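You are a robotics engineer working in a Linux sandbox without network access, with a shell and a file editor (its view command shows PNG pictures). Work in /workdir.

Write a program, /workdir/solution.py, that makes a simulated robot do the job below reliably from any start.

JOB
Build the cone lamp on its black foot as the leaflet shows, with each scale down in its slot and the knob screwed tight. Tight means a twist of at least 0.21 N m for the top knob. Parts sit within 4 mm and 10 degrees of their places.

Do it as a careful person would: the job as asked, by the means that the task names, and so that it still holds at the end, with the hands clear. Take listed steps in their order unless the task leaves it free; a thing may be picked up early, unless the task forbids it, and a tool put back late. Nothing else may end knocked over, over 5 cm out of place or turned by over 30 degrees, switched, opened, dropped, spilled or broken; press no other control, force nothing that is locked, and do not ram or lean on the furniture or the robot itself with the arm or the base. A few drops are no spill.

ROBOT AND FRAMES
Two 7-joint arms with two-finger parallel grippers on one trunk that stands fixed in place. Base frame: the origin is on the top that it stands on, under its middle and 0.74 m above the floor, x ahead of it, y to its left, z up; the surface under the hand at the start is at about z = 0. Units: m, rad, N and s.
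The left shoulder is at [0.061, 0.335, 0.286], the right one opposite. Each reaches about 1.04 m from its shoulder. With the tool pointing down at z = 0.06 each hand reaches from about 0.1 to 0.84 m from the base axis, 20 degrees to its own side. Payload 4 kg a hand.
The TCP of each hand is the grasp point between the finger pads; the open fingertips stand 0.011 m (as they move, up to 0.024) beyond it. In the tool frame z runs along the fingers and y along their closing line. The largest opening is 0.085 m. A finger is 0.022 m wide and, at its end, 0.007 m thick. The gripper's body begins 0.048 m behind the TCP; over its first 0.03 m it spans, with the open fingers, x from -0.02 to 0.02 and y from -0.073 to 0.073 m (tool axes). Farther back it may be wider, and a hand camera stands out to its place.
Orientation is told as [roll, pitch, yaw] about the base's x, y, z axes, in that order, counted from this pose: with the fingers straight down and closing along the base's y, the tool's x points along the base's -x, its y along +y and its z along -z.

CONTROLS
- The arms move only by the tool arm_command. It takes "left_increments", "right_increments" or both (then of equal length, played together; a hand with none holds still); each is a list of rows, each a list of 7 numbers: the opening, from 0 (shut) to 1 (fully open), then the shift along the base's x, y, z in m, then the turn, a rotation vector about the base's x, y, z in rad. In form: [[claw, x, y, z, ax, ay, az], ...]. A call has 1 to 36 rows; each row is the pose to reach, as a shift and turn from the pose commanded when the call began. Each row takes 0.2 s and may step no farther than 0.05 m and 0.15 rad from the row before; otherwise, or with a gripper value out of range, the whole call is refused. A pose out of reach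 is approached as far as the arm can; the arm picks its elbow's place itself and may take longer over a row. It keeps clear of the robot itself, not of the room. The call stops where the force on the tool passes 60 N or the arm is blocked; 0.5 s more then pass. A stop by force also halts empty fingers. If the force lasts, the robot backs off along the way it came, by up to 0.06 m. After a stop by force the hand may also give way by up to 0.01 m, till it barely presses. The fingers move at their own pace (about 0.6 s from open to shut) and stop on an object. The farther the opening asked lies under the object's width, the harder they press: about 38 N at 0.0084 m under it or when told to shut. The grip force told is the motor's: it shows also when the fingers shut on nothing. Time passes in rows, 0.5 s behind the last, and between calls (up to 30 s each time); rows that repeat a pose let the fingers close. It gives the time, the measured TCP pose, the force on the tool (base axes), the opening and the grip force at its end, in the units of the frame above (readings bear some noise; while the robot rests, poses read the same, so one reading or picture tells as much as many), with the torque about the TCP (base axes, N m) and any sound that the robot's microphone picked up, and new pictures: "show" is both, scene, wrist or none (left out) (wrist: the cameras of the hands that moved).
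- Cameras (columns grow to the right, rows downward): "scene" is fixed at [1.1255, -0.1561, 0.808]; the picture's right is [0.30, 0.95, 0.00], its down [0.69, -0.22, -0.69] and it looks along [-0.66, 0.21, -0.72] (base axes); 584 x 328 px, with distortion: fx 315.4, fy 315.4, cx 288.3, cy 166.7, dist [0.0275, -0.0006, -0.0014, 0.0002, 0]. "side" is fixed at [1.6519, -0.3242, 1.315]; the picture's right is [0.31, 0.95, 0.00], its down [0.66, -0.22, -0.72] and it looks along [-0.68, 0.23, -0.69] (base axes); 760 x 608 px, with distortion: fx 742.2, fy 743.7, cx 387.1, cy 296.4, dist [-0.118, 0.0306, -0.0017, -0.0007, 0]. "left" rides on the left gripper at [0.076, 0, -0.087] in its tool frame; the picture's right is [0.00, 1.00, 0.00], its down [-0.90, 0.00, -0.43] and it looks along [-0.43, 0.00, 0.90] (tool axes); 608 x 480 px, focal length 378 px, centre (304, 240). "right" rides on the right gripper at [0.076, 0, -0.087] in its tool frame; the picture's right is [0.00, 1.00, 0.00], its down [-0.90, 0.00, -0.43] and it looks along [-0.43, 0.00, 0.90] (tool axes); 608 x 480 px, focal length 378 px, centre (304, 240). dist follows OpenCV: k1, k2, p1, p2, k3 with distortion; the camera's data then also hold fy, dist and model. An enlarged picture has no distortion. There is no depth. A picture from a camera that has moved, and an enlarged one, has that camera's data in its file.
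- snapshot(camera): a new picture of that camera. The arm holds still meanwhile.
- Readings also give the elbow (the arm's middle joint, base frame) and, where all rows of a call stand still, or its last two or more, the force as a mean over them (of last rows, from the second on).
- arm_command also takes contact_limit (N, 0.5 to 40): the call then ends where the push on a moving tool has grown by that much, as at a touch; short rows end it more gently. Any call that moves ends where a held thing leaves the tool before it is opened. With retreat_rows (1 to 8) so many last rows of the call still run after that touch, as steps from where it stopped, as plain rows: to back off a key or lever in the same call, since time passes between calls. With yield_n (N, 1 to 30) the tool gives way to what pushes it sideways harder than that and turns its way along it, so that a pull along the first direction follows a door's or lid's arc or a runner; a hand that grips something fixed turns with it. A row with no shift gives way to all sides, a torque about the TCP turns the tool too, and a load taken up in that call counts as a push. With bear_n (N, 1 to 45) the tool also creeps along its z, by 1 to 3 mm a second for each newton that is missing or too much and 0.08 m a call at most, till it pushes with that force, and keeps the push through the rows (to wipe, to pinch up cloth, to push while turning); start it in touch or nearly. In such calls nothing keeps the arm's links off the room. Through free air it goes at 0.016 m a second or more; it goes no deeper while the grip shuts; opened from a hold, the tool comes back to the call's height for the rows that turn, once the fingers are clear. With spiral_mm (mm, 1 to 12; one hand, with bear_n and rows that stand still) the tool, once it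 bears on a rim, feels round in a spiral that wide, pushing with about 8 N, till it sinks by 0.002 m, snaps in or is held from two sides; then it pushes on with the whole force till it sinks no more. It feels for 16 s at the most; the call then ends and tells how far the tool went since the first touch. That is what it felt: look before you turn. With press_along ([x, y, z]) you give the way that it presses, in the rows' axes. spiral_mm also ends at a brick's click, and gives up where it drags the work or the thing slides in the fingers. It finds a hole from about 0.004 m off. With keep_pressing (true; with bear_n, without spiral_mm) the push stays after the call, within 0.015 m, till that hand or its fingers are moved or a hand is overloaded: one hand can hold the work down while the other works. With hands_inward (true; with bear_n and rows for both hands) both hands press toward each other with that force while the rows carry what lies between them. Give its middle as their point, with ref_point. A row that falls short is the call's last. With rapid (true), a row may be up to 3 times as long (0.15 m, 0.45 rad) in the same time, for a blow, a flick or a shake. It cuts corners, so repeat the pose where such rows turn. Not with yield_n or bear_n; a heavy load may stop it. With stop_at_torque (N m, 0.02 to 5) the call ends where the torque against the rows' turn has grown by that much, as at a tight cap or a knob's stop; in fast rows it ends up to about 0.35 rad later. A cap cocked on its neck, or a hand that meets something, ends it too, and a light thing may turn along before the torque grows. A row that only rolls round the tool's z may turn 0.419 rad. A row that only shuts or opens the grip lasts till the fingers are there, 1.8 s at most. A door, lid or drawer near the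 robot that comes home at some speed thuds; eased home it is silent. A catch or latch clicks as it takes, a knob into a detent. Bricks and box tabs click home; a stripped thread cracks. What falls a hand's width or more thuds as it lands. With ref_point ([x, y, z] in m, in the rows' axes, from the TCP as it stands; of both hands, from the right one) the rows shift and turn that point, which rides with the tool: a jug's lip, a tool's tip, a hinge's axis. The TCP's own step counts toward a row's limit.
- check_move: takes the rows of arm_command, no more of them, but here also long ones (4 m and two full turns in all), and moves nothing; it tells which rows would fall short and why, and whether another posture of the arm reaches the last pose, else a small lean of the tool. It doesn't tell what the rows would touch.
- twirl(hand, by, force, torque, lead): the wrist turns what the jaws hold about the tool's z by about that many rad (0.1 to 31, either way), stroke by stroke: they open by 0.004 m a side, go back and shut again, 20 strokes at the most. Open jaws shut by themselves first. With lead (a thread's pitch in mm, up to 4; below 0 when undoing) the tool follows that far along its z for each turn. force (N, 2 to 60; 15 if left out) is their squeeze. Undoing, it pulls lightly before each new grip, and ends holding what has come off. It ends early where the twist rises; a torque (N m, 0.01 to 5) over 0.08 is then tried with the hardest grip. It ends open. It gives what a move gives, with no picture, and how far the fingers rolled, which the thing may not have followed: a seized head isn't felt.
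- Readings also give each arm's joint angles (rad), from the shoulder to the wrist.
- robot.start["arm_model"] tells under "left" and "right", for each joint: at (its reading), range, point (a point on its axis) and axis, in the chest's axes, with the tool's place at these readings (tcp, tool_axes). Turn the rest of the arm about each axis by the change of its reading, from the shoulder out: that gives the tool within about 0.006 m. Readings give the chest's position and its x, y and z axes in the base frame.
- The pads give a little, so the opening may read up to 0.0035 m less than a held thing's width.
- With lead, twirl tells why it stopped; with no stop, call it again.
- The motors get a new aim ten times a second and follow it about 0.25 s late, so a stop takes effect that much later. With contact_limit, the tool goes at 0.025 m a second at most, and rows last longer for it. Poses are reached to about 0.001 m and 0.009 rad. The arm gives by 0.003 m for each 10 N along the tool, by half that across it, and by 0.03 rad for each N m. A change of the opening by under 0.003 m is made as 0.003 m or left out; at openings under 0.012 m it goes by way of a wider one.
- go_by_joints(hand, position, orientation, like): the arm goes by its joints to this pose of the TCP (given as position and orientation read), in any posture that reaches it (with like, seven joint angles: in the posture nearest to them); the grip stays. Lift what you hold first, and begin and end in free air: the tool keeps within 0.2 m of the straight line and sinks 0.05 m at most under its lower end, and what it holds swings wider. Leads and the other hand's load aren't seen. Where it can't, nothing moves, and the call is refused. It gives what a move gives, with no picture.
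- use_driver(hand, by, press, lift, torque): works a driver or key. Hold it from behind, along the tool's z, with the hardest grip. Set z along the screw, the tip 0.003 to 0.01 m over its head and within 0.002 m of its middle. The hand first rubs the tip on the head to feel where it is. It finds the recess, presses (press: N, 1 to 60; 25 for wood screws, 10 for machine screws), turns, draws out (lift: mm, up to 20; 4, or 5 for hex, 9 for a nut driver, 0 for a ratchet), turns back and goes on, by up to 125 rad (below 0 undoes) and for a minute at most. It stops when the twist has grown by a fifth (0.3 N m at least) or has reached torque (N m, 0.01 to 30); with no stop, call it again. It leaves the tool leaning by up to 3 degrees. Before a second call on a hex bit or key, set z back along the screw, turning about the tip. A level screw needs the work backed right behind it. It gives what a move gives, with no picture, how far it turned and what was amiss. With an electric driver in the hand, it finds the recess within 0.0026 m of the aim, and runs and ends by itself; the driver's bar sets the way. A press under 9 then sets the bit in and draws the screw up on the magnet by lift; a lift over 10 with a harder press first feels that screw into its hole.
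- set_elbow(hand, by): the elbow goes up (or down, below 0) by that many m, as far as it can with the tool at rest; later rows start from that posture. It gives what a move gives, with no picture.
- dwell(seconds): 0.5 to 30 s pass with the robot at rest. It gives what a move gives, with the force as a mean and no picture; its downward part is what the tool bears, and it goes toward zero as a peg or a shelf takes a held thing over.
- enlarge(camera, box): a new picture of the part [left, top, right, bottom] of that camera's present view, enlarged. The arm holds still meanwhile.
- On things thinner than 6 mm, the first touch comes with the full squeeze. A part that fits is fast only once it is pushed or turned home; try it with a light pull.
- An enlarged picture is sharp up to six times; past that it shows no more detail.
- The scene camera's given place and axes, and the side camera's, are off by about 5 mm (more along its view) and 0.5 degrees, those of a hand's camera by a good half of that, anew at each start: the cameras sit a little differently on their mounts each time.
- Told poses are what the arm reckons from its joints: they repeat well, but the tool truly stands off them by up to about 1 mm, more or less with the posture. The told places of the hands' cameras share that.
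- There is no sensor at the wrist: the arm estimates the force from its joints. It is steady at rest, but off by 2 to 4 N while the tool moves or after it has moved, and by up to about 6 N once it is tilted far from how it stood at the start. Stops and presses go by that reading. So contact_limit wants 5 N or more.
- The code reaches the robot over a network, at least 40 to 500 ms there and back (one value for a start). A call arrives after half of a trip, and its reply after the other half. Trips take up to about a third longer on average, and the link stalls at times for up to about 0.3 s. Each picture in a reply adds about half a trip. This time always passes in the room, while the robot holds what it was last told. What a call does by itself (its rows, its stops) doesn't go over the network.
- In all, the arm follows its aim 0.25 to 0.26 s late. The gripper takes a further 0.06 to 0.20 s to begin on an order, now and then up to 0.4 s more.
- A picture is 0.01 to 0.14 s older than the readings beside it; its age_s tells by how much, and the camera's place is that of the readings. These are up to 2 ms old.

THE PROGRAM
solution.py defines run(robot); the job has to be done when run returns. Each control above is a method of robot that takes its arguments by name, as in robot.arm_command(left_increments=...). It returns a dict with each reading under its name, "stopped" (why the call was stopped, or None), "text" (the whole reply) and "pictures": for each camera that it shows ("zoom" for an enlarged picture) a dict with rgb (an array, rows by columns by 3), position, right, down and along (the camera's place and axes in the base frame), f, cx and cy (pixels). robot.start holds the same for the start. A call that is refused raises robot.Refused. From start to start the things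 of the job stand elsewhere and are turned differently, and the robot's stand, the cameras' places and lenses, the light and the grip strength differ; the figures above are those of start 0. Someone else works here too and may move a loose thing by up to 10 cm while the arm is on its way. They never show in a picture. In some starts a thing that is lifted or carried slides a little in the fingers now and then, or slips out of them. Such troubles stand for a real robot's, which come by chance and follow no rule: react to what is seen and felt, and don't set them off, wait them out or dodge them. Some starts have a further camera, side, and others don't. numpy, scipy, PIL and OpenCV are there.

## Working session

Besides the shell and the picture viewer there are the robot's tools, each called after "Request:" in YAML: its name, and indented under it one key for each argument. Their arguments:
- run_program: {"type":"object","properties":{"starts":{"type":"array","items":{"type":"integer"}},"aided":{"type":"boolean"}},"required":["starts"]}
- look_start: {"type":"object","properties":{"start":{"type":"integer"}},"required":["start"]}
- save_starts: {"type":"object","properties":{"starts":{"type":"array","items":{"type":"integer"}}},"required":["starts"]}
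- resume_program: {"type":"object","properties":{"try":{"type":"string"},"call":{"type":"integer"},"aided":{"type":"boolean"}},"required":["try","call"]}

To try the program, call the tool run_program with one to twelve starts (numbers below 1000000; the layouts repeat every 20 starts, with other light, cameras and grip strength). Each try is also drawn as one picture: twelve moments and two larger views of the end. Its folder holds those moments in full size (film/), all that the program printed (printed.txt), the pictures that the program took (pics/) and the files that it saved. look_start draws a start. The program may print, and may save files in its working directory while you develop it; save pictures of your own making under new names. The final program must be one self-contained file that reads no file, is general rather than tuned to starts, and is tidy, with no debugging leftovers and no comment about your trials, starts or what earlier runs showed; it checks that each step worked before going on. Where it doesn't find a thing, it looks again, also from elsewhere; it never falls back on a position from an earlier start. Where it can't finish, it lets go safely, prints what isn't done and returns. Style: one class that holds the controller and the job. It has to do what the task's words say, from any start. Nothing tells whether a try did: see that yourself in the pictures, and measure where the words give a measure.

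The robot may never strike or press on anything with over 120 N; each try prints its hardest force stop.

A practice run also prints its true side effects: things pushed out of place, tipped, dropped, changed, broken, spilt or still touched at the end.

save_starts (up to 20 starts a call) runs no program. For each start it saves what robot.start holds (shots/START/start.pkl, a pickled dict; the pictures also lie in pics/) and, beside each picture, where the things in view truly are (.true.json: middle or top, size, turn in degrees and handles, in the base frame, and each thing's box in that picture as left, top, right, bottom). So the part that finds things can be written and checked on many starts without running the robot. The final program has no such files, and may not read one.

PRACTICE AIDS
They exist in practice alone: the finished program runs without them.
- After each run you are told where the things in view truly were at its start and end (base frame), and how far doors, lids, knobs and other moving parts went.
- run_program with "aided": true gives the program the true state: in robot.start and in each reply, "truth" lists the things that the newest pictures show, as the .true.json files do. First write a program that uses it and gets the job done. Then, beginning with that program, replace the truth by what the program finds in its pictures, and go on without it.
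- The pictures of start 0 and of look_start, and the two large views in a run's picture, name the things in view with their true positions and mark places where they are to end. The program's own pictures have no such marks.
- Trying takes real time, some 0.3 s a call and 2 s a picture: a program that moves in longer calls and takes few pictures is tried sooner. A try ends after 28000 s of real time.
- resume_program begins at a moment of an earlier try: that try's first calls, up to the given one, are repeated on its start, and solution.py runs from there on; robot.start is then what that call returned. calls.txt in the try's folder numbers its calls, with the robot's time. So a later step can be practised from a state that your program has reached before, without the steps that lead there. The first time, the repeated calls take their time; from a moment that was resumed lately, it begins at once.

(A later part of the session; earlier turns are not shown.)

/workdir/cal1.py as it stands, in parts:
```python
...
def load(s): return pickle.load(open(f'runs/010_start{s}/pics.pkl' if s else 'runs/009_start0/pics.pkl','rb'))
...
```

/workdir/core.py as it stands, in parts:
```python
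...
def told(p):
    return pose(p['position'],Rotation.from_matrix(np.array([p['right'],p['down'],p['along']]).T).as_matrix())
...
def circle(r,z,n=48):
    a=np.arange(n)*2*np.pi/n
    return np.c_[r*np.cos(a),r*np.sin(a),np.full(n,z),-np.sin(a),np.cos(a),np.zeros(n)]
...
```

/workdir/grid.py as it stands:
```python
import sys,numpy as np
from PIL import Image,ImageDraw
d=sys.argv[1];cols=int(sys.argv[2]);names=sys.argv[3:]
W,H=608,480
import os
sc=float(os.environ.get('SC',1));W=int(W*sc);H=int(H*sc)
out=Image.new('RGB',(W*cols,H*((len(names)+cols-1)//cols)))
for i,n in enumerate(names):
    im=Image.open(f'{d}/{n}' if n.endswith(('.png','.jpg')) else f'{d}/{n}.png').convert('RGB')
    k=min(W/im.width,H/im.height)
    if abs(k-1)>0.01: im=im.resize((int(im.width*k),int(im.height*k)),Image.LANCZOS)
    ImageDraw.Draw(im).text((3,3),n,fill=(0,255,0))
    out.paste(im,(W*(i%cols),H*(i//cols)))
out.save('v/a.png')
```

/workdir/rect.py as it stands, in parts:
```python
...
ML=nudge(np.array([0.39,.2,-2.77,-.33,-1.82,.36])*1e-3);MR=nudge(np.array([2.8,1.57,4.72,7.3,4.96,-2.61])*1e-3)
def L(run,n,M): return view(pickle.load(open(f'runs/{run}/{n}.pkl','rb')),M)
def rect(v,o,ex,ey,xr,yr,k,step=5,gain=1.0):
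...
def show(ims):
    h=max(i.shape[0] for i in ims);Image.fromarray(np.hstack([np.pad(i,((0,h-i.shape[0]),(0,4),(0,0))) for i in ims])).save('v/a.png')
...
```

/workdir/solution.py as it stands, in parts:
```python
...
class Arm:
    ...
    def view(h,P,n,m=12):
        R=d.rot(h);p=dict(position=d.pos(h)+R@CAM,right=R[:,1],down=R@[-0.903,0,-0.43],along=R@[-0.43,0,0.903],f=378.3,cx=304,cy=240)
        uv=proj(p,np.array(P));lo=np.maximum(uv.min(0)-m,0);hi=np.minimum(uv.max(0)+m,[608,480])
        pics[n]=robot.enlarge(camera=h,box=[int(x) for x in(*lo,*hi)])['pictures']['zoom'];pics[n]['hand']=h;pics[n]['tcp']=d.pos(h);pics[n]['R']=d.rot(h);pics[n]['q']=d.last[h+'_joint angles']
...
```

View /workdir/v/a.png

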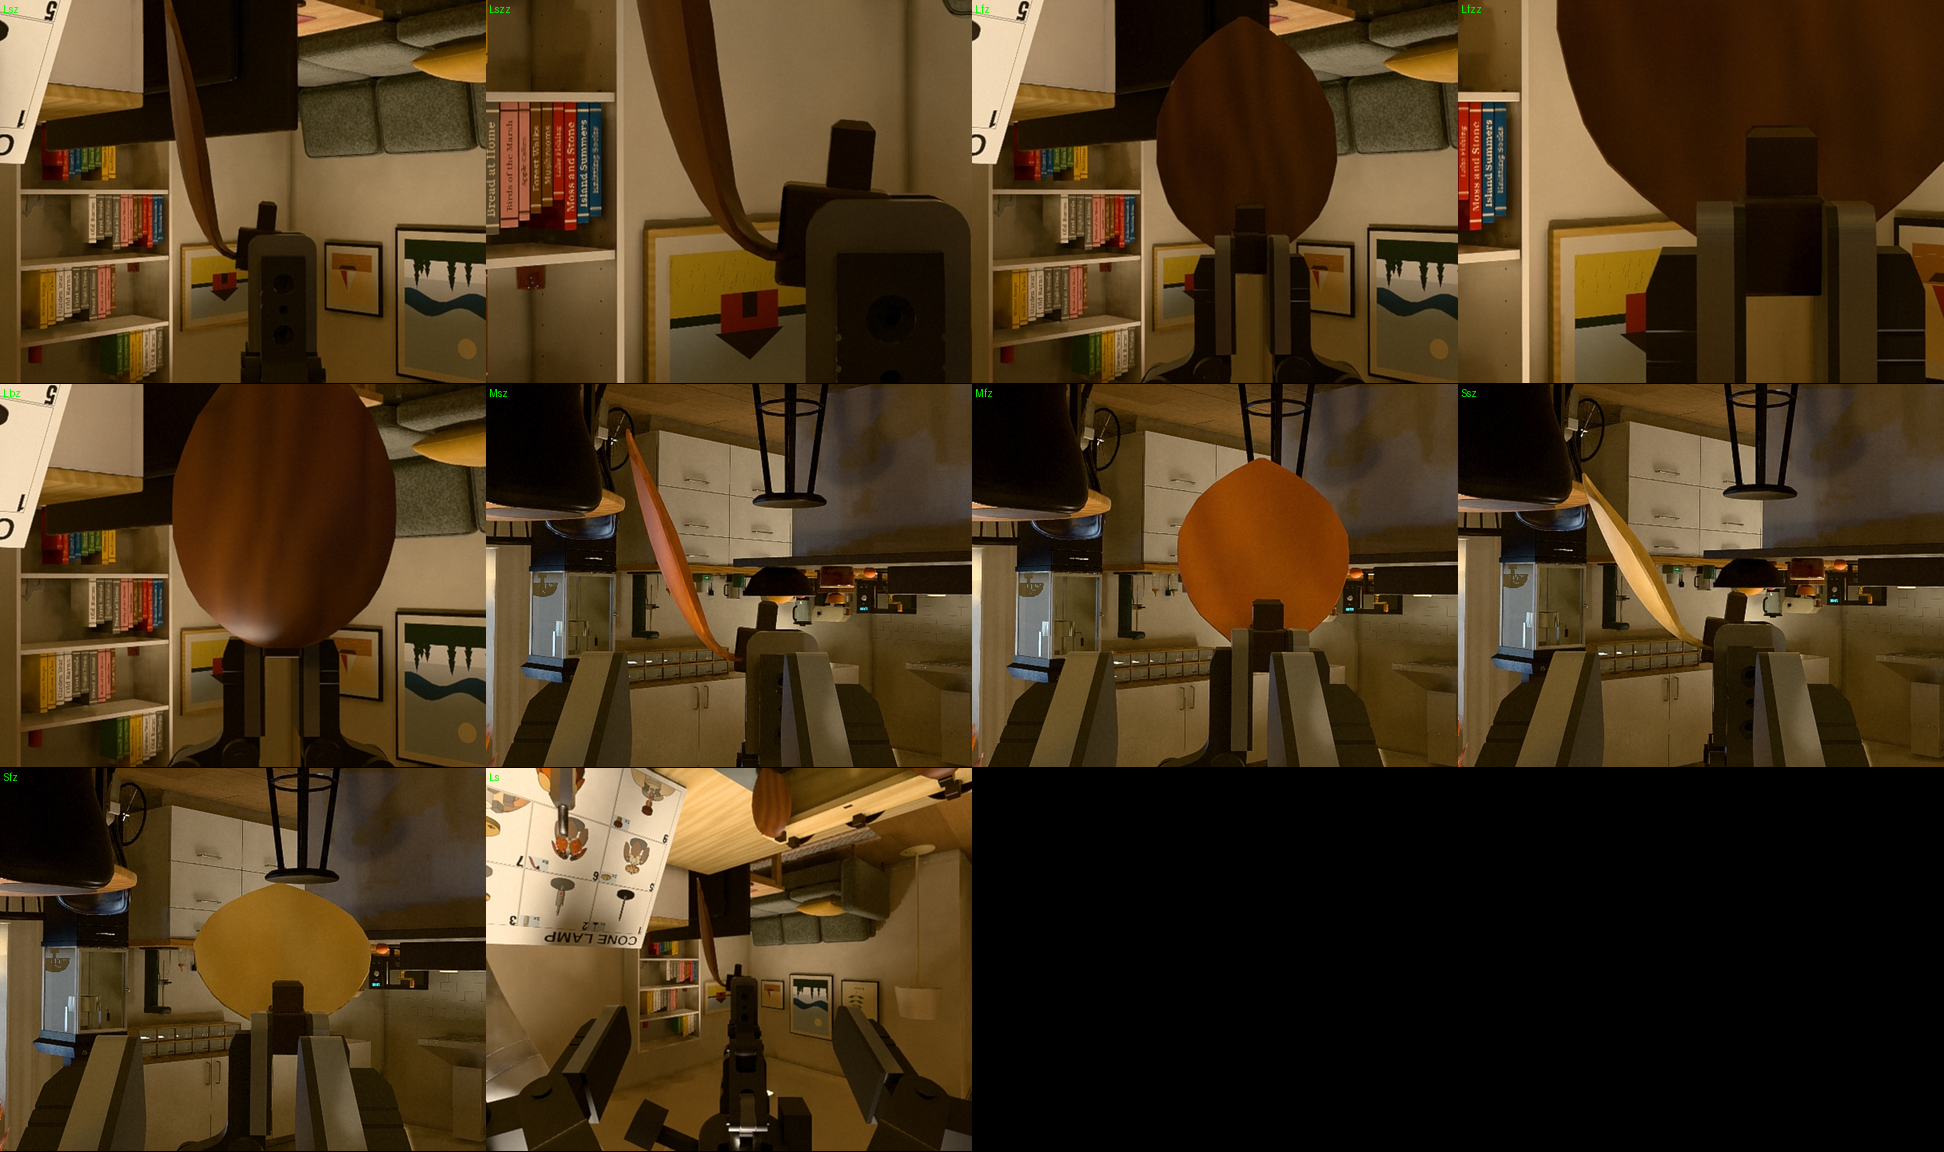

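```bash
cd /workdir
python3 - <<'E'
import pickle,numpy as np
np.set_printoptions(precision=4,suppress=True,linewidth=200)
d=pickle.load(open('shots/0/start.pkl','rb'))
for h in('left','right'):
    m=d['arm_model'][h]
    for k in m: print(h,k,np.array(m[k]).tolist())
print({k:v for k,v in d['pictures']['left'].items() if k!='rgb'})
print([k for k in d])
E
cat runs/006_start0/printed.txt | head -40 | cut -c1-200; cat m3.py
```

```text
left at [0.09512, 0.27018, -0.42394, 1.56957, 0.1138, 1.32645, 2.60839]
left range [[-3.05433, 3.05433], [-2.19911, 2.19911], [-3.05433, 3.05433], [0.03491, 2.53073], [-3.05433, 3.05433], [-2.04204, 2.04204], [-3.05433, 3.05433]]
left point [[0.06, 0.33, -0.1283], [0.0605, 0.3354, 0.0], [0.117, 0.3364, 0.2028], [0.1699, 0.3255, 0.4062], [0.341, 0.2172, 0.3565], [0.4294, 0.1648, 0.3308], [0.4293, 0.1648, 0.1634]]
left axis [[0.0, 0.0, -1.0], [0.095, 0.9955, 0.0], [0.2657, -0.0254, 0.9637], [0.4811, 0.8697, -0.1098], [0.8357, -0.4929, -0.2421], [0.5081, 0.8613, 0.0005], [0.0, 0.0005, -1.0]]
left slides [False, False, False, False, False, False, False]
left tcp [0.4293, 0.1649, 0.0213]
left tool_axes [[-1.0, -0.0002, 0.0], [-0.0002, 1.0, 0.0005], [0.0, 0.0005, -1.0]]
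right at [-0.01379, 0.39095, -0.73077, 1.48074, 0.26145, 1.36991, 2.41047]
right range [[-3.05433, 3.05433], [-2.19911, 2.19911], [-3.05433, 3.05433], [0.03491, 2.53073], [-3.05433, 3.05433], [-2.04204, 2.04204], [-3.05433, 3.05433]]
right point [[0.06, -0.33, -0.1283], [0.0599, -0.3354, 0.0], [0.14, -0.3429, 0.1945], [0.2163, -0.3392, 0.3907], [0.3644, -0.1979, 0.3507], [0.4415, -0.1284, 0.3296], [0.4413, -0.1281, 0.1621]]
right axis [[0.0, 0.0, 1.0], [0.0138, 0.9999, 0.0], [-0.3811, 0.0053, -0.9245], [-0.6068, 0.7531, 0.2544], [-0.729, -0.6548, 0.1995], [-0.668, 0.7441, 0.0011], [0.0008, -0.0008, 1.0]]
right slides [False, False, False, False, False, False, False]
right tcp [0.4412, -0.128, 0.0201]
right tool_axes [[-1.0, -0.0004, 0.0008], [-0.0004, 1.0, 0.0008], [-0.0008, 0.0008, -1.0]]
{'position': array([0.3526, 0.1638, 0.3951]), 'right': array([-0.0007,  1.    ,  0.0008]), 'down': array([0.9035, 0.0002, 0.4287]), 'along': array([ 0.4287,  0.001 , -0.9035]), 'f': 378.3, 'cx': 304.0, 'cy': 240.0, 'age_s': 0.029}
['stopped', 'text', 't', 'left_position', 'left_orientation', 'left_force', 'left_wrist_torque', 'left_opening', 'left_finger_force', 'left_joint angles', 'left_elbow', 'right_position', 'right_orientation', 'right_force', 'right_wrist_torque', 'right_opening', 'right_finger_force', 'right_joint angles', 'right_elbow', 'chest position', 'chest axes', 'pictures', 'arm_model']
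6.8 [0.6865, -0.2189, 0.1574] [0.005, 0.002, -0.792] [0.7, -0.9, -0.3] 0.0259 0.0 [0.014, 0.944, -0.419, 0.906, 0.34, 1.344, 2.004] None
9.6 [0.6867, -0.2204, 0.1272] [-0.004, -0.002, -0.782] [0.1, -0.4, 1.9] 0.0259 0.0 [0.014, 0.974, -0.41, 0.944, 0.354, 1.285, 2.0] None
10.8 [0.6869, -0.219, 0.1272] [-0.004, -0.002, -0.782] [-0.4, -0.9, 2.0] 0.0259 0.0 [0.016, 0.976, -0.41, 0.942, 0.354, 1.285, 2.0] None
13.0 [0.6877, -0.2218, 0.1288] [0.002, -0.002, -0.79] [2.2, -1.1, 0.8] 0.012 37.9 [0.009, 0.97, -0.41, 0.948, 0.351, 1.279, 1.997] None
16.5 [0.6862, -0.219, 0.1551] [0.002, 0.002, -0.782] [0.6, -0.2, 0.9] 0.012 37.7 [0.014, 0.948, -0.419, 0.908, 0.344, 1.342, 2.011] None
19.1 [0.6867, -0.2194, 0.3287] [-0.002, 0.005, -0.788] [1.8, -0.8, 0.0] 0.012 38.4 [0.126, 0.974, -0.394, 0.25, 0.342, 1.939, 2.122] None
33.7 [0.5404, 0.0383, 0.3225] [0.005, -1.117, -1.58] [2.4, 0.1, -0.5] 0.0851 0.1 [0.07, 0.564, 0.068, 1.628, -1.229, 1.325, -0.991] None
!! right stopped in row 4 (right hand): the force on the tool changed by as much as was asked; the commanded pose now lies on the row's line, as far along as the tool got []
66.3 [0.6873, -0.2212, 0.1353] [0.005, -0.004, -0.787] [0.9, -0.2, 0.2] 0.012 38.2 [0.021, 0.956, -0.38, 0.948, 0.321, 1.281, 2.014] stopped in row 4 (right hand): the force on the tool changed by as 
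67.8 [0.686, -0.2204, 0.1357] [-0.002, 0.007, -0.787] [1.1, 0.4, 0.9] 0.0259 0.0 [0.023, 0.962, -0.382, 0.932, 0.316, 1.302, 2.019] None
77.4 [0.2462, 0.2199, 0.1578] [0.003, -0.004, 2.351] [0.3, -0.8, -0.5] 0.0259 0.0 [0.19, 0.045, -0.346, 2.393, 0.021, 0.712, 0.239] None
80.1 [0.2472, 0.2199, 0.1271] [0.0, 0.002, 2.36] [-0.2, -0.6, 0.4] 0.0259 0.1 [0.218, 0.136, -0.339, 2.456, 0.086, 0.557, 0.157] None
81.1 [0.2468, 0.2209, 0.1273] [0.0, 0.003, 2.36] [-0.3, -0.6, 0.3] 0.0259 0.0 [0.215, 0.133, -0.339, 2.457, 0.084, 0.557, 0.161] None
83.3 [0.2453, 0.2214, 0.1271] [0.0, -0.012, 2.354] [-1.4, 1.5, 1.4] 0.012 38.0 [0.223, 0.141, -0.339, 2.45, 0.093, 0.572, 0.15] None
87.0 [0.2468, 0.219, 0.1578] [0.002, 0.003, 2.353] [0.4, 0.2, -0.3] 0.012 37.7 [0.192, 0.04, -0.344, 2.396, 0.017, 0.703, 0.241] None
89.5 [0.2467, 0.2211, 0.3278] [0.002, 0.005, 2.353] [-0.2, -1.3, -2.3] 0.012 37.8 [0.162, -0.23, -0.264, 1.977, -0.065, 1.382, 0.382] None
103.9 [0.5206, -0.039, 0.3232] [-0.009, -1.11, 1.578] [-0.1, -2.8, 1.4] 0.0259 0.1 [-0.113, 0.534, -0.209, 1.695, -1.138, 1.187, -1.016] None
!! left stopped in row 4 (left hand): the force on the tool changed by as much as was asked; the commanded pose now lies on the row's line, as far along as the tool got []
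121.4 [0.2466, 0.2197, 0.1353] [0.002, 0.002, 2.356] [0.5, -0.3, 1.2] 0.012 36.9 [0.407, 0.099, -0.127, 2.447, 0.019, 0.597, 0.236] stopped in row 4 (left hand): the force on the tool changed by as mu
123.0 [0.2465, 0.2196, 0.1353] [0.002, 0.002, 2.356] [0.5, -0.8, 0.3] 0.0259 0.2 [0.407, 0.099, -0.127, 2.447, 0.019, 0.595, 0.236] None
128.6 [0.3415, 0.1242, 0.1579] [-0.002, 0.002, 2.356] [0.8, 0.4, -0.3] 0.0259 0.1 [0.475, 0.311, -0.194, 2.042, 0.086, 0.796, 0.066] None
132.1 [0.3427, 0.1243, 0.1279] [-0.002, 0.003, 2.356] [0.5, 0.3, 0.1] 0.0259 0.0 [0.483, 0.37, -0.183, 2.086, 0.106, 0.691, 0.049] None
133.1 [0.3426, 0.1235, 0.1267] [0.002, -0.005, 2.358] [0.8, 0.0, -0.2] 0.0259 0.1 [0.483, 0.379, -0.185, 2.077, 0.103, 0.7, 0.051] None
135.3 [0.3409, 0.1261, 0.1277] [-0.002, -0.002, 2.358] [-1.0, 2.3, -0.5] 0.012 37.9 [0.483, 0.368, -0.183, 2.089, 0.106, 0.693, 0.047] None
138.1 [0.3436, 0.1228, 0.1578] [-0.002, 0.003, 2.356] [0.6, 0.6, 0.0] 0.012 37.6 [0.473, 0.314, -0.195, 2.037, 0.087, 0.794, 0.066] None
140.6 [0.3418, 0.1241, 0.3277] [0.0, 0.003, 2.356] [0.8, -0.2, -1.7] 0.012 37.5 [0.436, 0.106, -0.213, 1.682, 0.023, 1.353, 0.133] None
147.3 [0.519, -0.0382, 0.3224] [-0.015, -1.122, 1.585] [-0.4, -3.8, 0.7] 0.0259 0.1 [-0.106, 0.536, -0.195, 1.707, -1.157, 1.194, -0.991] None
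!! left stopped in row 4 (left hand): the force on the tool changed by as much as was asked; the commanded pose now lies on the row's line, as far along as the tool got []
164.7 [0.3421, 0.1255, 0.135] [0.002, -0.002, 2.353] [-0.7, -0.4, 0.6] 0.012 38.2 [0.552, 0.349, -0.091, 2.077, 0.045, 0.719, 0.117] stopped in row 4 (left hand): the force on the tool changed by as m
166.2 [0.3417, 0.1245, 0.1351] [0.002, -0.002, 2.353] [-0.6, -0.6, 0.0] 0.0259 0.1 [0.553, 0.351, -0.091, 2.077, 0.047, 0.719, 0.115] None
from rect import *
X=np.array([1.,0,0]);Y=np.array([0,1.,0])
o=[0.55,-0.1,0.33]
a=rect(L('006_start0','Ls',ML),o,X,Z,(-130,110),(-110,150),2.5,step=10,gain=2)
b=rect(L('006_start0','Lsz',ML),o,X,Z,(-50,20),(-110,10),6,gain=2)
c=rect(L('006_start0','Lszz',ML),o,X,Z,(-25,15),(-45,0),14,gain=2)
show([a,b,c])
```

```bash
cd /workdir; cat > m4.py <<'E'
from rect import *
X=np.array([1.,0,0]);Y=np.array([0,1.,0])
o=np.array([0.55,-0.1,0.33-0.0255]);o2=np.array([0.5,0.1,0.33-0.0255])
k=7
ims=[rect(L('006_start0','Lsz',ML),o,-X,Z,(-10,65),(-85,20),k,gain=2),
rect(L('006_start0','Msz',MR),o2,X,Z,(-10,65),(-85,20),k,gain=2),
rect(L('006_start0','Ssz',MR),o2,X,Z,(-10,65),(-85,20),k,gain=2)]
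show(ims)
E
python3 m4.py
```

```text
(no output)
```

View /workdir/v/a.png

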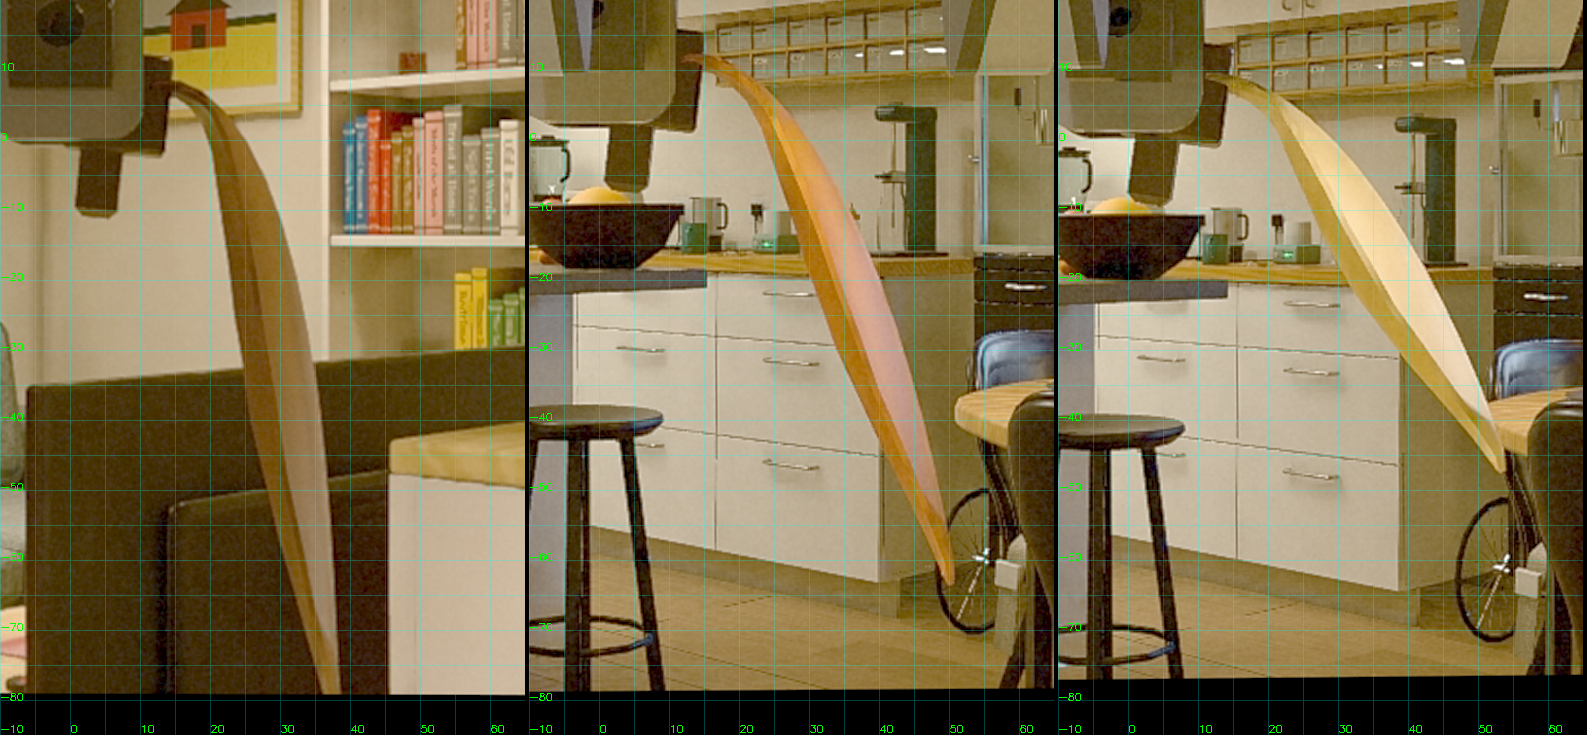

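```bash
mkdir -p /workdir/src; cd /workdir/src; cat > a_geom.py <<'E'
"""Builds the cone lamp: sleeve, three rings with their scales, and the knob.

Poses are 4 x 4 matrices in the base frame. Things are found by fitting the edges of their
models to the hand cameras' pictures, on the table as well as in the fingers.
"""
import itertools
from types import SimpleNamespace as Record

import cv2
import numpy as np
from numpy.linalg import inv, norm
from scipy.optimize import least_squares
from scipy.spatial import cKDTree
from scipy.spatial.transform import Rotation

MM, DEG = 1e-3, np.pi / 180
HANDS = ("left", "right")


# ---------------------------------------------------------------- poses

def unit(v):
    return v / np.maximum(norm(v, axis=-1, keepdims=True), 1e-12)


def wrap(angle):
    return (angle + np.pi) % (2 * np.pi) - np.pi


def pose(x=0.0, y=0.0, z=0.0, rx=0.0, ry=0.0, rz=0.0):
    """A shift and a rotation vector as a matrix; arrays give a stack of matrices."""
    six = np.stack(np.broadcast_arrays(x, y, z, rx, ry, rz), -1).astype(float)
    flat = six.reshape(-1, 6)
    poses = np.tile(np.eye(4), (len(flat), 1, 1))
    poses[:, :3, :3] = Rotation.from_rotvec(flat[:, 3:]).as_matrix()
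    poses[:, :3, 3] = flat[:, :3]
    return poses.reshape(six.shape[:-1] + (4, 4))


def twist(T):
    """The shift and the rotation vector of a pose."""
    return np.concatenate([T[..., :3, 3], Rotation.from_matrix(T[..., :3, :3]).as_rotvec()], -1)


def carry(T, points):
    return np.asarray(points) @ np.swapaxes(T[..., :3, :3], -1, -2) + T[..., None, :3, 3]


def heading(T):
    return np.arctan2(T[..., 1, 0], T[..., 0, 0])


def lean(T):
    return np.arccos(np.clip(T[..., 2, 2], -1, 1))


def spread(**ranges):
    """All poses on a grid; each coordinate is given as (reach either way, step)."""
    axes = [np.arange(-round(reach / step), round(reach / step) + 1) * step for reach, step in ranges.values()]
    return pose(**{name: grid.ravel() for name, grid in zip(ranges, np.meshgrid(*axes))})


def tool(yaw=0.0, tilt=0.0):
    """Fingers down, the camera behind them as seen along yaw; a tilt points them along yaw."""
    return pose(rz=yaw) @ pose(ry=np.pi - tilt)


# ---------------------------------------------------------------- shapes

def skin(grid, tone=0):
    """Edge samples, triangles and surface points of a sheet given as a grid of vertices in mm.

    An edge sample holds its point, its tangent, the normals of the faces beside it (zero where
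    the edge is sharp, and so seen from all sides) and the tone: 1 if darker on its left, -1 if
    lighter, 0 if that depends on the light.
    """
    grid = np.asarray(grid, float) * MM
    a, b, c, d = grid[:-1, :-1], grid[:-1, 1:], grid[1:, 1:], grid[1:, :-1]
    normals = unit(np.cross(c - a, d - b))
    edges = []
    for G, N in ((grid, normals), (grid.swapaxes(0, 1), normals.swapaxes(0, 1))):
        closed = len(G) > 2 and np.allclose(G[0], G[-1])
        N = np.pad(N, ((1, 1), (0, 0), (0, 0)), "wrap" if closed else "constant")
        for i, j in np.ndindex(len(G) - closed, G.shape[1] - 1):
            step, sides = G[i, j + 1] - G[i, j], np.r_[N[i, j], N[i + 1, j]]
            bend = sides[:3] @ sides[3:]
            count = int(norm(step) / (3 * MM) + 0.9) * (bend < 0.9999)
            edges += [np.r_[G[i, j] + step * (k + 0.5) / count, unit(step), sides * (bend > 0.6), tone]
                      for k in range(count)]
    faces = np.concatenate([np.stack(corners, 2).reshape(-1, 3, 3) for corners in ((a, b, c), (a, c, d))])
    faces = faces[norm(np.cross(faces[:, 1] - faces[:, 0], faces[:, 2] - faces[:, 0]), axis=1) > 1e-10]
    down, across = (np.linspace(0, G.shape[0] - 1, int(norm(np.diff(G, axis=0), axis=2).max() / (2.5 * MM) + 1)
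                                * (G.shape[0] - 1) + 1) for G in (grid, grid.swapaxes(0, 1)))
    cloud = cv2.remap(grid.astype(np.float32), *np.meshgrid(across.astype(np.float32), down.astype(np.float32)),
                      cv2.INTER_LINEAR, borderMode=cv2.BORDER_REPLICATE).reshape(-1, 3)
    return Record(edges=np.array(edges).reshape(-1, 13), faces=faces, cloud=cloud)


def outline(corners, tone):
    """A flat mark such as the mouth of a hole, counter-clockwise as seen from outside."""
    corners = np.asarray(corners, float) * MM
    edges = []
    for a, b in zip(corners[:-1], corners[1:]):
        count = int(norm(b - a) / (2 * MM) + 0.9)
        edges += [np.r_[a + (b - a) * (k + 1) / (count + 1), unit(b - a), np.zeros(6), tone] for k in range(count)]
    return Record(edges=np.array(edges), faces=np.zeros((0, 3, 3)), cloud=np.zeros((0, 3)))


def polygon(radius, z, sides=32):
    """Corners round the z axis; the radius is that of the flats, one of which faces x."""
    angles = (np.arange(sides + 1) + 0.5) * 2 * np.pi / sides
    corner = radius / np.cos(np.pi / sides) if sides < 12 else radius * (1 + 3.3 / sides ** 2)
    return np.c_[corner * np.cos(angles), corner * np.sin(angles), np.full(sides + 1, z)]


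def lathe(profile, sides=32):
    return skin([polygon(radius, z, sides) for radius, z in profile])


def oblong(x, y, z):
    return np.array([[x[i], y[j], z] for i, j in ((0, 0), (1, 0), (1, 1), (0, 1), (0, 0))], float)


def block(x, y, z):
    mid_x, mid_y = [np.mean(x)] * 2, [np.mean(y)] * 2
    return skin([oblong(mid_x, mid_y, z[0]), oblong(x, y, z[0]), oblong(x, y, z[1]), oblong(mid_x, mid_y, z[1])])


def thinned(points, cell):
    return points[np.unique(np.round(points / cell), axis=0, return_index=True)[1]]


def join(*pieces, **facts):
    edges, faces, cloud = (np.concatenate([getattr(piece, name) for piece in pieces])
                           for name in ("edges", "faces", "cloud"))
    return Record(edges=edges, faces=faces, cloud=thinned(cloud.astype(float), 2.5 * MM), **facts)


def leaf(stations, camber):
    """A cupped leaf from its middle line; each station is (outward, up, half width)."""
    x, z, half = np.array(stations, float).T
    along = unit(np.gradient(np.c_[x, z], axis=0))
    y = half[:, None] * np.linspace(-1, 1, 7)
    drop = camber * y ** 2
    return skin(np.stack([x[:, None] + along[:, 1:] * drop, y, z[:, None] - along[:, :1] * drop], -1))

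E
cat > c_vision.py <<'E'

# ---------------------------------------------------------------- pictures

def project(view, points):
    seen = (points - view.T[:3, 3]) @ view.T[:3, :3]
    return seen[..., :2] / np.maximum(seen[..., 2:], 1e-3) * view.f + view.centre


def onto(view, pixels, height):
    """Where the rays of pixels meet a level plane."""
    rays = np.c_[(pixels - view.centre) / view.f, np.ones(len(pixels))] @ view.T[:3, :3].T
    return view.T[:3, 3] + rays * (height - view.T[2, 3]) / rays[:, 2:]


def inside(view, pixels):
    return ((pixels > 3) & (pixels < np.array(view.rgb.shape[1::-1]) - 4)).all(-1)


def covered(view, points, faces):
    """Which points lie behind one of the triangles."""
    eye = view.T[:3, 3]
    corners = faces - eye
    planes = np.cross(corners[:, [1, 2, 0]], corners[:, [2, 0, 1]])
    volume = (planes[:, 0] * corners[:, 0]).sum(1)
    planes = (planes / np.where(np.abs(volume) < 1e-14, np.inf, volume)[:, None, None]).astype(np.float32)
    rays = (points - eye - 1.5 * MM * unit(points - eye)).astype(np.float32)
    a, b, c = (rays @ planes[:, k].T for k in range(3))
    return ((a > 0) & (b > 0) & (c > 0) & (a + b + c > 1)).any(1)


def visible(view, shape, T, others=()):
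    """The edge samples of a shape that show in a view."""
    edges = shape.edges
    sight = carry(inv(T), view.T[None, :3, 3]) - edges[:, :3]
    edges = edges[(edges[:, 6:9] * sight).sum(1) * (edges[:, 9:12] * sight).sum(1) <= 0]
    edges = edges[inside(view, project(view, carry(T, edges[:, :3])))]
    faces = np.concatenate([carry(T, shape.faces), view.fingers, *others])
    return edges[~covered(view, carry(T, edges[:, :3]), faces)]


def traced(view, edges, T):
    """The pixels of edge samples and their normals in the picture."""
    pixels = project(view, carry(T, edges[:, :3]))
    along = unit(project(view, carry(T, edges[:, :3] + 0.1 * MM * edges[:, 3:6])) - pixels)
    return pixels, along[..., ::-1] * [-1, 1]


def contrast(change, tone):
    return np.where(tone * change[..., :2].sum(-1) < 0, 0, norm(change, axis=-1))


def resolution(view, T):
    """Pixels to the metre at a pose."""
    return view.f / max((T[:3, 3] - view.T[:3, 3]) @ view.T[:3, 2], 0.02)


def support(view, edges, poses, slack):
    """For many poses, how well the picture has edges within some pixels of the samples."""
    shrink = 2 ** max(0, round(np.log2(max(slack, 1e-3)) * 2) / 2)
    if shrink not in view.slopes:
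        small = cv2.resize(view.root, None, fx=1 / shrink, fy=1 / shrink, interpolation=cv2.INTER_AREA)
        small = cv2.GaussianBlur(small, (0, 0), 0.6)
        view.slopes[shrink] = [cv2.Sobel(small, cv2.CV_32F, k, 1 - k) / 4 for k in (1, 0)]
    scores = []
    for chunk in np.array_split(poses, len(poses) // 2000 + 1):
        pixels, normal = traced(view, edges, chunk)
        spots = ((pixels + 0.5) / shrink - 0.5).astype(np.float32)
        gx, gy = (cv2.remap(slope, spots, None, cv2.INTER_LINEAR) for slope in view.slopes[shrink])
        nx, ny = normal[..., :1].astype(np.float32), normal[..., 1:].astype(np.float32)
        gain = contrast(gx * nx + gy * ny, edges[:, 12]) - norm(gx * ny - gy * nx, axis=-1)
        scores.append((gain / (np.abs(gain) + 1.0)).mean(1))
    return np.concatenate(scores)


def probe(view, edges, T, reach):
    """Looks across each edge sample for the picture's edge: its pixel, normal and strength."""
    pixels, normal = traced(view, edges, T)
    steps = np.arange(-int(reach) - 4, int(reach) + 5)
    lines = pixels[:, None] + steps[:, None] * normal[:, None]
    aside = normal[:, None, ::-1] * [1, -1]
    profile = sum(cv2.remap(view.root, (lines + k * aside).astype(np.float32), None, cv2.INTER_LINEAR,
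                            borderMode=cv2.BORDER_REPLICATE) for k in (-1.5, 0, 1.5)) / 3
    strength = contrast(profile[:, 2:] - profile[:, :-2], edges[:, 12:])
    peaks = (strength[:, 1:-1] >= strength[:, 2:]) & (strength[:, 1:-1] >= strength[:, :-2])
    merit = np.sqrt(strength[:, 1:-1]) * peaks * np.exp(-0.5 * (steps[2:-2] / (0.6 * reach + 0.5)) ** 2)
    best, rows = merit.argmax(1), np.arange(len(edges))
    a, b, c = (strength[rows, best + k] for k in range(3))
    offset = steps[best + 2] + np.clip(0.5 * (a - c) / np.minimum(a - 2 * b + c, -1e-6), -0.5, 0.5)
    return pixels + offset[:, None] * normal, normal, b * peaks[rows, best]


def misfit(view, edges, T, found):
    return ((project(view, carry(T, edges[:, :3])) - found[0]) * found[1]).sum(-1)


def refine(shape, T, views, give, slack, others=()):
    """Fits a pose to the edges in the views.

    give tells how far each of the pose's own six coordinates may plausibly change. The result
    holds the pose, the share of the expected edges that are there, and the fit's information.
    """
    steps = pose(*(1e-5 * np.vstack([np.zeros(6), np.eye(6)])).T)
    prior, change, start = np.diag(np.asarray(give, float) ** -2), np.zeros(6), T
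    for k, part in enumerate((1, 0.7, 0.45, 0.25, 0, 0)):
        if k % 2 == 0:
            shown = [(view, edges) for view in views for edges in [visible(view, shape, T, others)] if len(edges) > 7]
        if not shown:
            return Record(T=start, share=0.0, count=0, information=prior)
        reaches = [max(2, part * slack * resolution(view, T)) for view, _ in shown]
        found = [probe(view, edges, T, reach) for (view, edges), reach in zip(shown, reaches)]
        width = np.concatenate([np.full(len(f[2]), reach / 4) for f, reach in zip(found, reaches)])
        strength = np.concatenate([f[2] for f in found])
        for _ in range(4):
            trial = start @ pose(*change) @ steps
            errors = np.hstack([misfit(view, edges, trial, f) for (view, edges), f in zip(shown, found)])
            slope = (errors[1:] - errors[0]) / 1e-5
            weight = strength ** 2 / (strength ** 2 + 0.5) / (width ** 2 + errors[0] ** 2) / 4
            information = (slope * weight) @ slope.T
            change -= np.linalg.solve(information + prior, (slope * weight) @ errors[0] + prior @ change)
        T = start @ pose(*change)
    hits = np.exp(-0.5 * (errors[0] / 1.0) ** 2) * np.clip(strength / 0.4 - 0.5, 0, 1)
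    return Record(T=T, share=hits.mean(), count=len(hits), information=information)

E
cd ..; cat > off.py <<'E'
"""offline helpers"""
import pickle,json,glob,sys,os
from PIL import Image
_src=''.join(open(f).read() for f in sorted(glob.glob('/workdir/src/[a-c]_*.py')))
exec(compile(_src,'src','exec'))
np.set_printoptions(precision=2,suppress=True,linewidth=200)
ML=pose(*np.array([0.39,.2,-2.77,-.33,-1.82,.36])*1e-3);MR=pose(*np.array([2.8,1.57,4.72,7.3,4.96,-2.61])*1e-3)
def mkview(p,M=np.eye(4)):
    T=np.eye(4);T[:3,:3]=Rotation.from_matrix(np.array([p['right'],p['down'],p['along']]).T).as_matrix();T[:3,3]=p['position']
    return Record(rgb=p['rgb'],told=T,T=T@M,f=p['f'],centre=np.array([p['cx'],p['cy']])-.5,root=cv2.GaussianBlur(np.sqrt(p['rgb'].astype(np.float32)+8),(0,0),0.8),slopes={},fingers=np.zeros((0,3,3)))
def L(run,n,M): return mkview(pickle.load(open(f'runs/{run}/{n}.pkl','rb')),M)
def draw(v,shape,T,im=None,gain=1.5,others=(),r=14):
    if im is None: im=(255*(v.rgb/255.)**(1/gain)).astype(np.uint8)
    E=visible(v,shape,T,others)
    if len(E)<1: return im
    f=probe(v,E,T,2);e=misfit(v,E,T,f);ok=(np.abs(e)<1.2)&(f[2]>.3)
    for u,o in zip(project(v,carry(T,E[:,:3])),ok): cv2.circle(im,(int(u[0]*16),int(u[1]*16)),r,(0,255,0) if o else (255,0,255),-1,cv2.LINE_AA,4)
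    return im
def sheet(ims,cols=3,w=608,h=480,names=None):
    out=np.zeros((h*((len(ims)+cols-1)//cols),w*cols,3),np.uint8)
    for i,im in enumerate(ims):
        k=min(w/im.shape[1],h/im.shape[0]);im=cv2.resize(im,None,fx=k,fy=k,interpolation=cv2.INTER_AREA)[:h,:w].copy()
        if names: cv2.putText(im,str(names[i]),(3,14),0,.45,(0,255,255),1,cv2.LINE_AA)
        out[h*(i//cols):h*(i//cols)+im.shape[0],w*(i%cols):w*(i%cols)+im.shape[1]]=im
    Image.fromarray(out).save('/workdir/v/a.png')
E
tail -32 runs/005_start0/solution.py; SC=0.6 python3 grid.py runs/005_start0 5 large_az large_tz med_az med_tz small_az small_tz lring_tz mring_tz sring_tz sleeve_tz
```

```text
    d.go('left',[0.55,0.15,0.35],D(225))
    d.look('left',[0.45,-0.005,0.18],D(225),D(50),0.22)
    d.snap('left','post_a');d.zoomc('left',3,'post_az')
    d.look('left',[0.45,-0.005,0.10],D(225),D(45),0.3)
    d.snap('left','post_b');d.zoomc('left',1.5,'post_bz')
    d.look('left',[0.385,0.15,0.09],D(225),D(55),0.25)
    d.snap('left','small_a');d.zoomc('left',2.5,'small_az')
    d.look('left',[0.25,0.25,0.09],D(225),D(55),0.28)
    d.snap('left','med_a');d.zoomc('left',2,'med_az')
    d.go('left',[0.45,0.3,0.3],D(225))
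    d.look('left',[0.24,0.23,0.1],D(135),D(-25),0.28)
    d.snap('left','med_t');d.zoomc('left',3,'med_tz')
    d.look('left',[0.35,0.12,0.1],D(135),D(-25),0.28)
    d.snap('left','small_t');d.zoomc('left',3,'small_tz')
    d.look('left',[0.545,0.146,0.02],D(90),D(-25),0.25)
    d.snap('left','sring_t');d.zoomc('left',3,'sring_tz')
    d.look('left',[0.45,-0.005,0.2],D(90),D(-25),0.2)
    d.snap('left','post_t');d.zoomc('left',5,'post_tz')
    d.look('left',[0.453,0.088,0.094],D(90),D(-25),0.3)
    d.zoomc('left',5,'sleeve_tz')
    d.go('left',[0.4,0.35,0.35],D(45))
    d.look('right',[0.622,-0.077,0.02],D(-45),D(-25),0.28)
    d.snap('right','lring_t');d.zoomc('right',2.5,'lring_tz')
    d.look('right',[0.482,-0.194,0.02],D(-90),D(-25),0.33)
    d.snap('right','mring_t');d.zoomc('right',3.5,'mring_tz')
    d.look('right',[0.696,-0.23,0.1],D(-45),D(-25),0.25)
    d.snap('right','large_t');d.zoomc('right',3,'large_tz')
    d.go('right',[0.5,-0.45,0.3],D(-45))
    d.go('right',[0.5,-0.45,0.3],D(45))
    d.look('right',[0.626,-0.3,0.09],D(45),D(55),0.22)
    d.snap('right','large_a');d.zoomc('right',1.7,'large_az')
    d.go('right',[0.5,-0.45,0.3],D(0))
```

View /workdir/v/a.png

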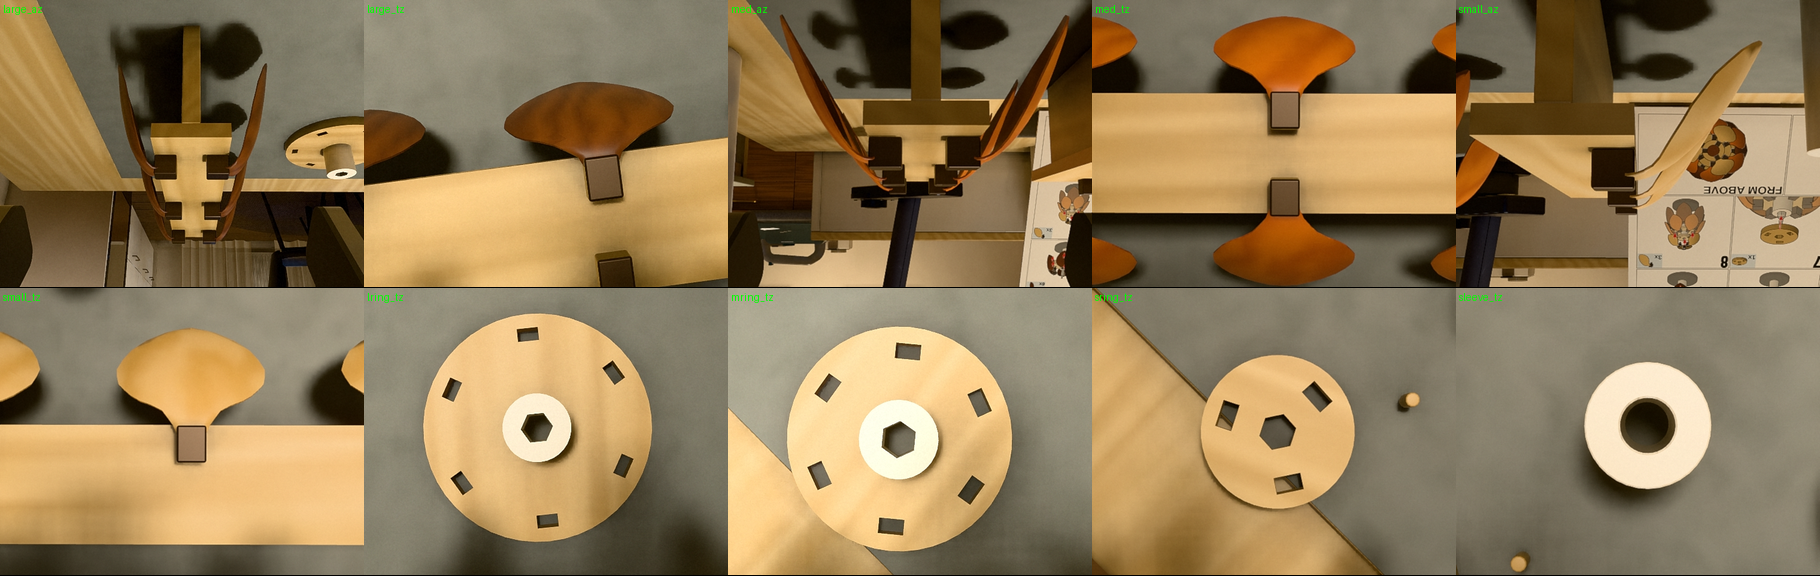

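```bash
cd /workdir; cat > fitleaf.py <<'E'
from off import *
W=np.array([6,6.6,9,17,25,30.5,33,33.4,31.5,27,20,10.5,0.3])
S=np.array([0,.035,.08,.15,.24,.33,.42,.51,.61,.71,.81,.91,1])
def stations(p):
    Ln,a1,a2,s1,z0=p[:5];ws=p[6:19]
    s=np.linspace(0,1,201);th=np.interp(s,[0,s1,0.45,1],np.radians([p[19],a1,p[20],a2]))
    x=8+np.r_[0,np.cumsum(np.cos(th))[:-1]]*Ln/200;z=z0-np.r_[0,np.cumsum(np.sin(th))[:-1]]*Ln/200
    return np.c_[np.interp(S,s,x),np.interp(S,s,z),ws]
def head(x0=-6,x1=8,y=6,h=13.5,c=.7):
    return skin([oblong((1,1),(0,0),0),oblong((x0,x1),(-y,y),0),oblong((x0,x1),(-y,y),h-c),oblong((x0+c,x1-c),(c-y,y-c),h),oblong((1,1),(0,0),h)])
def tab(): return skin([oblong((0,0),(0,0),-9),oblong((-1.8,1.8),(-3.6,3.6),-9),oblong((-3,3),(-4.8,4.8),-7.8),oblong((-3,3),(-4.8,4.8),0)])
def grid(p):
    x,z,half=stations(p).T;along=unit(np.gradient(np.c_[x,z],axis=0));y=half[:,None]*np.linspace(-1,1,7);drop=p[5]*y**2
    return np.stack([x[:,None]+along[:,1:]*drop,y,z[:,None]-along[:,:1]*drop],-1)
def model(p): return join(leaf(stations(p),p[5]),head(),tab())
P0=dict(L=np.r_[101,58,84,.14,10,.006,W,0,77],M=np.r_[88,50,68,.14,10,.006,W*32/33.4,0,61],S=np.r_[74,38,54,.14,10,.006,W*32/33.4,0,47])
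D=DEG
def fingers(T,w):
    return carry(T,np.concatenate([block((-11,11),(s*w/2,s*(w/2+7)),(-14,25)).faces for s in(1,-1)]+[block((-14,14),(s*w/2,s*(w/2+17)),(-40,12)).faces for s in(1,-1)]))
CAMERA=np.eye(4);CAMERA[:3,:3]=Rotation.from_matrix(np.array([[0,1,0],[-.903,0,-.43],[-.43,0,.903]]).T).as_matrix();CAMERA[:3,3]=[.076,0,-.087]
def own(n,M,w):
    v=L('006_start0',n,M);v.tool=v.told@inv(CAMERA);v.fingers=fingers(v.tool,w);return v
def data(k):
    M=MR if k=='L' else ML;O=ML if k=='L' else MR
    rack=[own(k+'_0',M,26),own(k+'_1',M,26)]+[L('005_start0',n,M) for n in dict(L=['large_tz','large_t'],M=['med_tz','med_t','med_az'],S=['small_tz','small_t','small_az'])[k]]
    T=pose(*dict(L=(.6845,-.2175,.1012),M=(.249,.218,.1012),S=(.344,.1225,.1012))[k],rz=(135 if k=='L' else -45)*D)
    g=[(rack,T,[.002,.002,.0003,.01,.01,.03])]
    v=own(k+'_3',M,12);Th=v.tool@pose(.003,0,.026,rx=np.pi)@pose(ry=5*D);g.append(([v],Th,[.002,.001,.002,.02,.1,.02]))
    for n,yaw in dict(L=[('Lsz',0),('Lfz',90),('Lbz',-90)],M=[('Msz',180),('Mfz',270)],S=[('Ssz',180),('Sfz',270)])[k]:
        o=(.55,-.1,.33) if k=='L' else (.5,.1,.33);v=L('006_start0',n,O);Tt=pose(*o)@tool(yaw*D);v.fingers=fingers(Tt,12)
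        g.append(([v],Tt@pose(.004,0,.026,rx=np.pi)@pose(ry=6*D),[.002,.002,.002,.02,.06,.02]))
    return g
def bary(shape,p):
    """edge samples as fixed combinations of grid vertices"""
    G=grid(p)*MM;A=np.r_[G[:,:-1].reshape(-1,3),G[:-1].reshape(-1,3)];B=np.r_[G[:,1:].reshape(-1,3),G[1:].reshape(-1,3)]
    def f(E):
        d=B-A;t=np.clip(((E[:,None,:3]-A)*d).sum(-1)/np.maximum((d*d).sum(-1),1e-14),0,1);e=norm(A+t[...,None]*d-E[:,None,:3],axis=-1);j=e.argmin(1);i=np.arange(len(E));t=t[i,j];on=e[i,j]<1e-6
        def g(q):
            G=grid(q)*MM;A=np.r_[G[:,:-1].reshape(-1,3),G[:-1].reshape(-1,3)];B=np.r_[G[:,1:].reshape(-1,3),G[1:].reshape(-1,3)]
            return np.where(on[:,None],A[j]+t[:,None]*(B-A)[j],E[:,:3])
        return g
    return f
def ba(p,g,reaches,wts):
    p0=p.copy();sig=np.r_[10,10,10,.04,1,.003,.3,1,np.full(10,3),1,10,10];X=np.zeros((len(g),6))
    for R in reaches:
        sh=model(p);mk=bary(sh,p);obs=[]
        for i,(vs,T,give) in enumerate(g):
            for v in vs:
                Ti=T@pose(*X[i]);E=visible(v,sh,Ti);r=max(2,R*MM*resolution(v,Ti));f=probe(v,E,Ti,r);obs.append((i,v,mk(E),f,r/4))
        def res(x):
            q=x[:len(p)];Y=x[len(p):].reshape(-1,6)
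            e=[wts[i]*np.minimum(f[2],1)*np.arctan((((project(v,carry(g[i][1]@pose(*Y[i]),pts(q)))-f[0])*f[1]).sum(1))/w/1.5) for i,v,pts,f,w in obs]
            return np.concatenate(e+[(q-p0)/sig]+[Y[i]/g[i][2] for i in range(len(g))])
        r=least_squares(res,np.r_[p,X.ravel()],x_scale=np.r_[sig,np.concatenate([x[2] for x in g])],max_nfev=8);p=r.x[:len(p)];X=r.x[len(p):].reshape(-1,6)
    return p,X
if __name__=='__main__':
    ims=[];out={}
    for k in sys.argv[1]:
        g=data(k);p,X=ba(P0[k],g,(4,3,3,2,2,1.2,1,.6,0,0),[1,1,.6,.6,.6]);out[k]=p
        print(k,p,p[5]*1000);print(X*1000);print(stations(p).T)
        sh=model(p)
        for (vs,T,_),x in zip(g,X):
            for v in vs[:3]+vs[4:]: ims.append(draw(v,sh,T@pose(*x),gain=2,r=22))
        pickle.dump(p,open(f'leaf{k}.pkl','wb'))
    sheet(ims,4,480,380)
E
time python3 fitleaf.py L
```

```text
L [100.25  53.93  83.58   0.15  12.59   0.01   6.04   8.63  13.75  22.01  28.91  31.79  33.58  33.61  33.    28.9   23.52  12.05   1.06  22.5   76.84] 7.064988054895475
[[ -0.59   0.05   0.22  -0.76  -3.48   1.62]
 [  1.59   0.45   0.39  -9.86   8.28  -1.31]
 [  0.7   -1.51  -1.35 -15.12  -0.09   8.05]
 [  1.7   -0.49   0.09   1.39   8.11  -0.04]
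 [ -0.05  -0.87  -1.04  10.33 -38.44   3.2 ]]
[[  8.    11.16  14.88  19.69  24.55  28.47  31.41  33.5   35.55  37.4   39.04  40.46  41.56]
 [ 12.59  11.07   8.53   3.44  -4.15 -12.27 -20.8  -29.57 -39.39 -49.24 -59.13 -69.05 -78.01]
 [  6.04   8.63  13.75  22.01  28.91  31.79  33.58  33.61  33.    28.9   23.52  12.05   1.06]]
real	0m8.494s
user	0m14.069s
sys	0m0.168s
```

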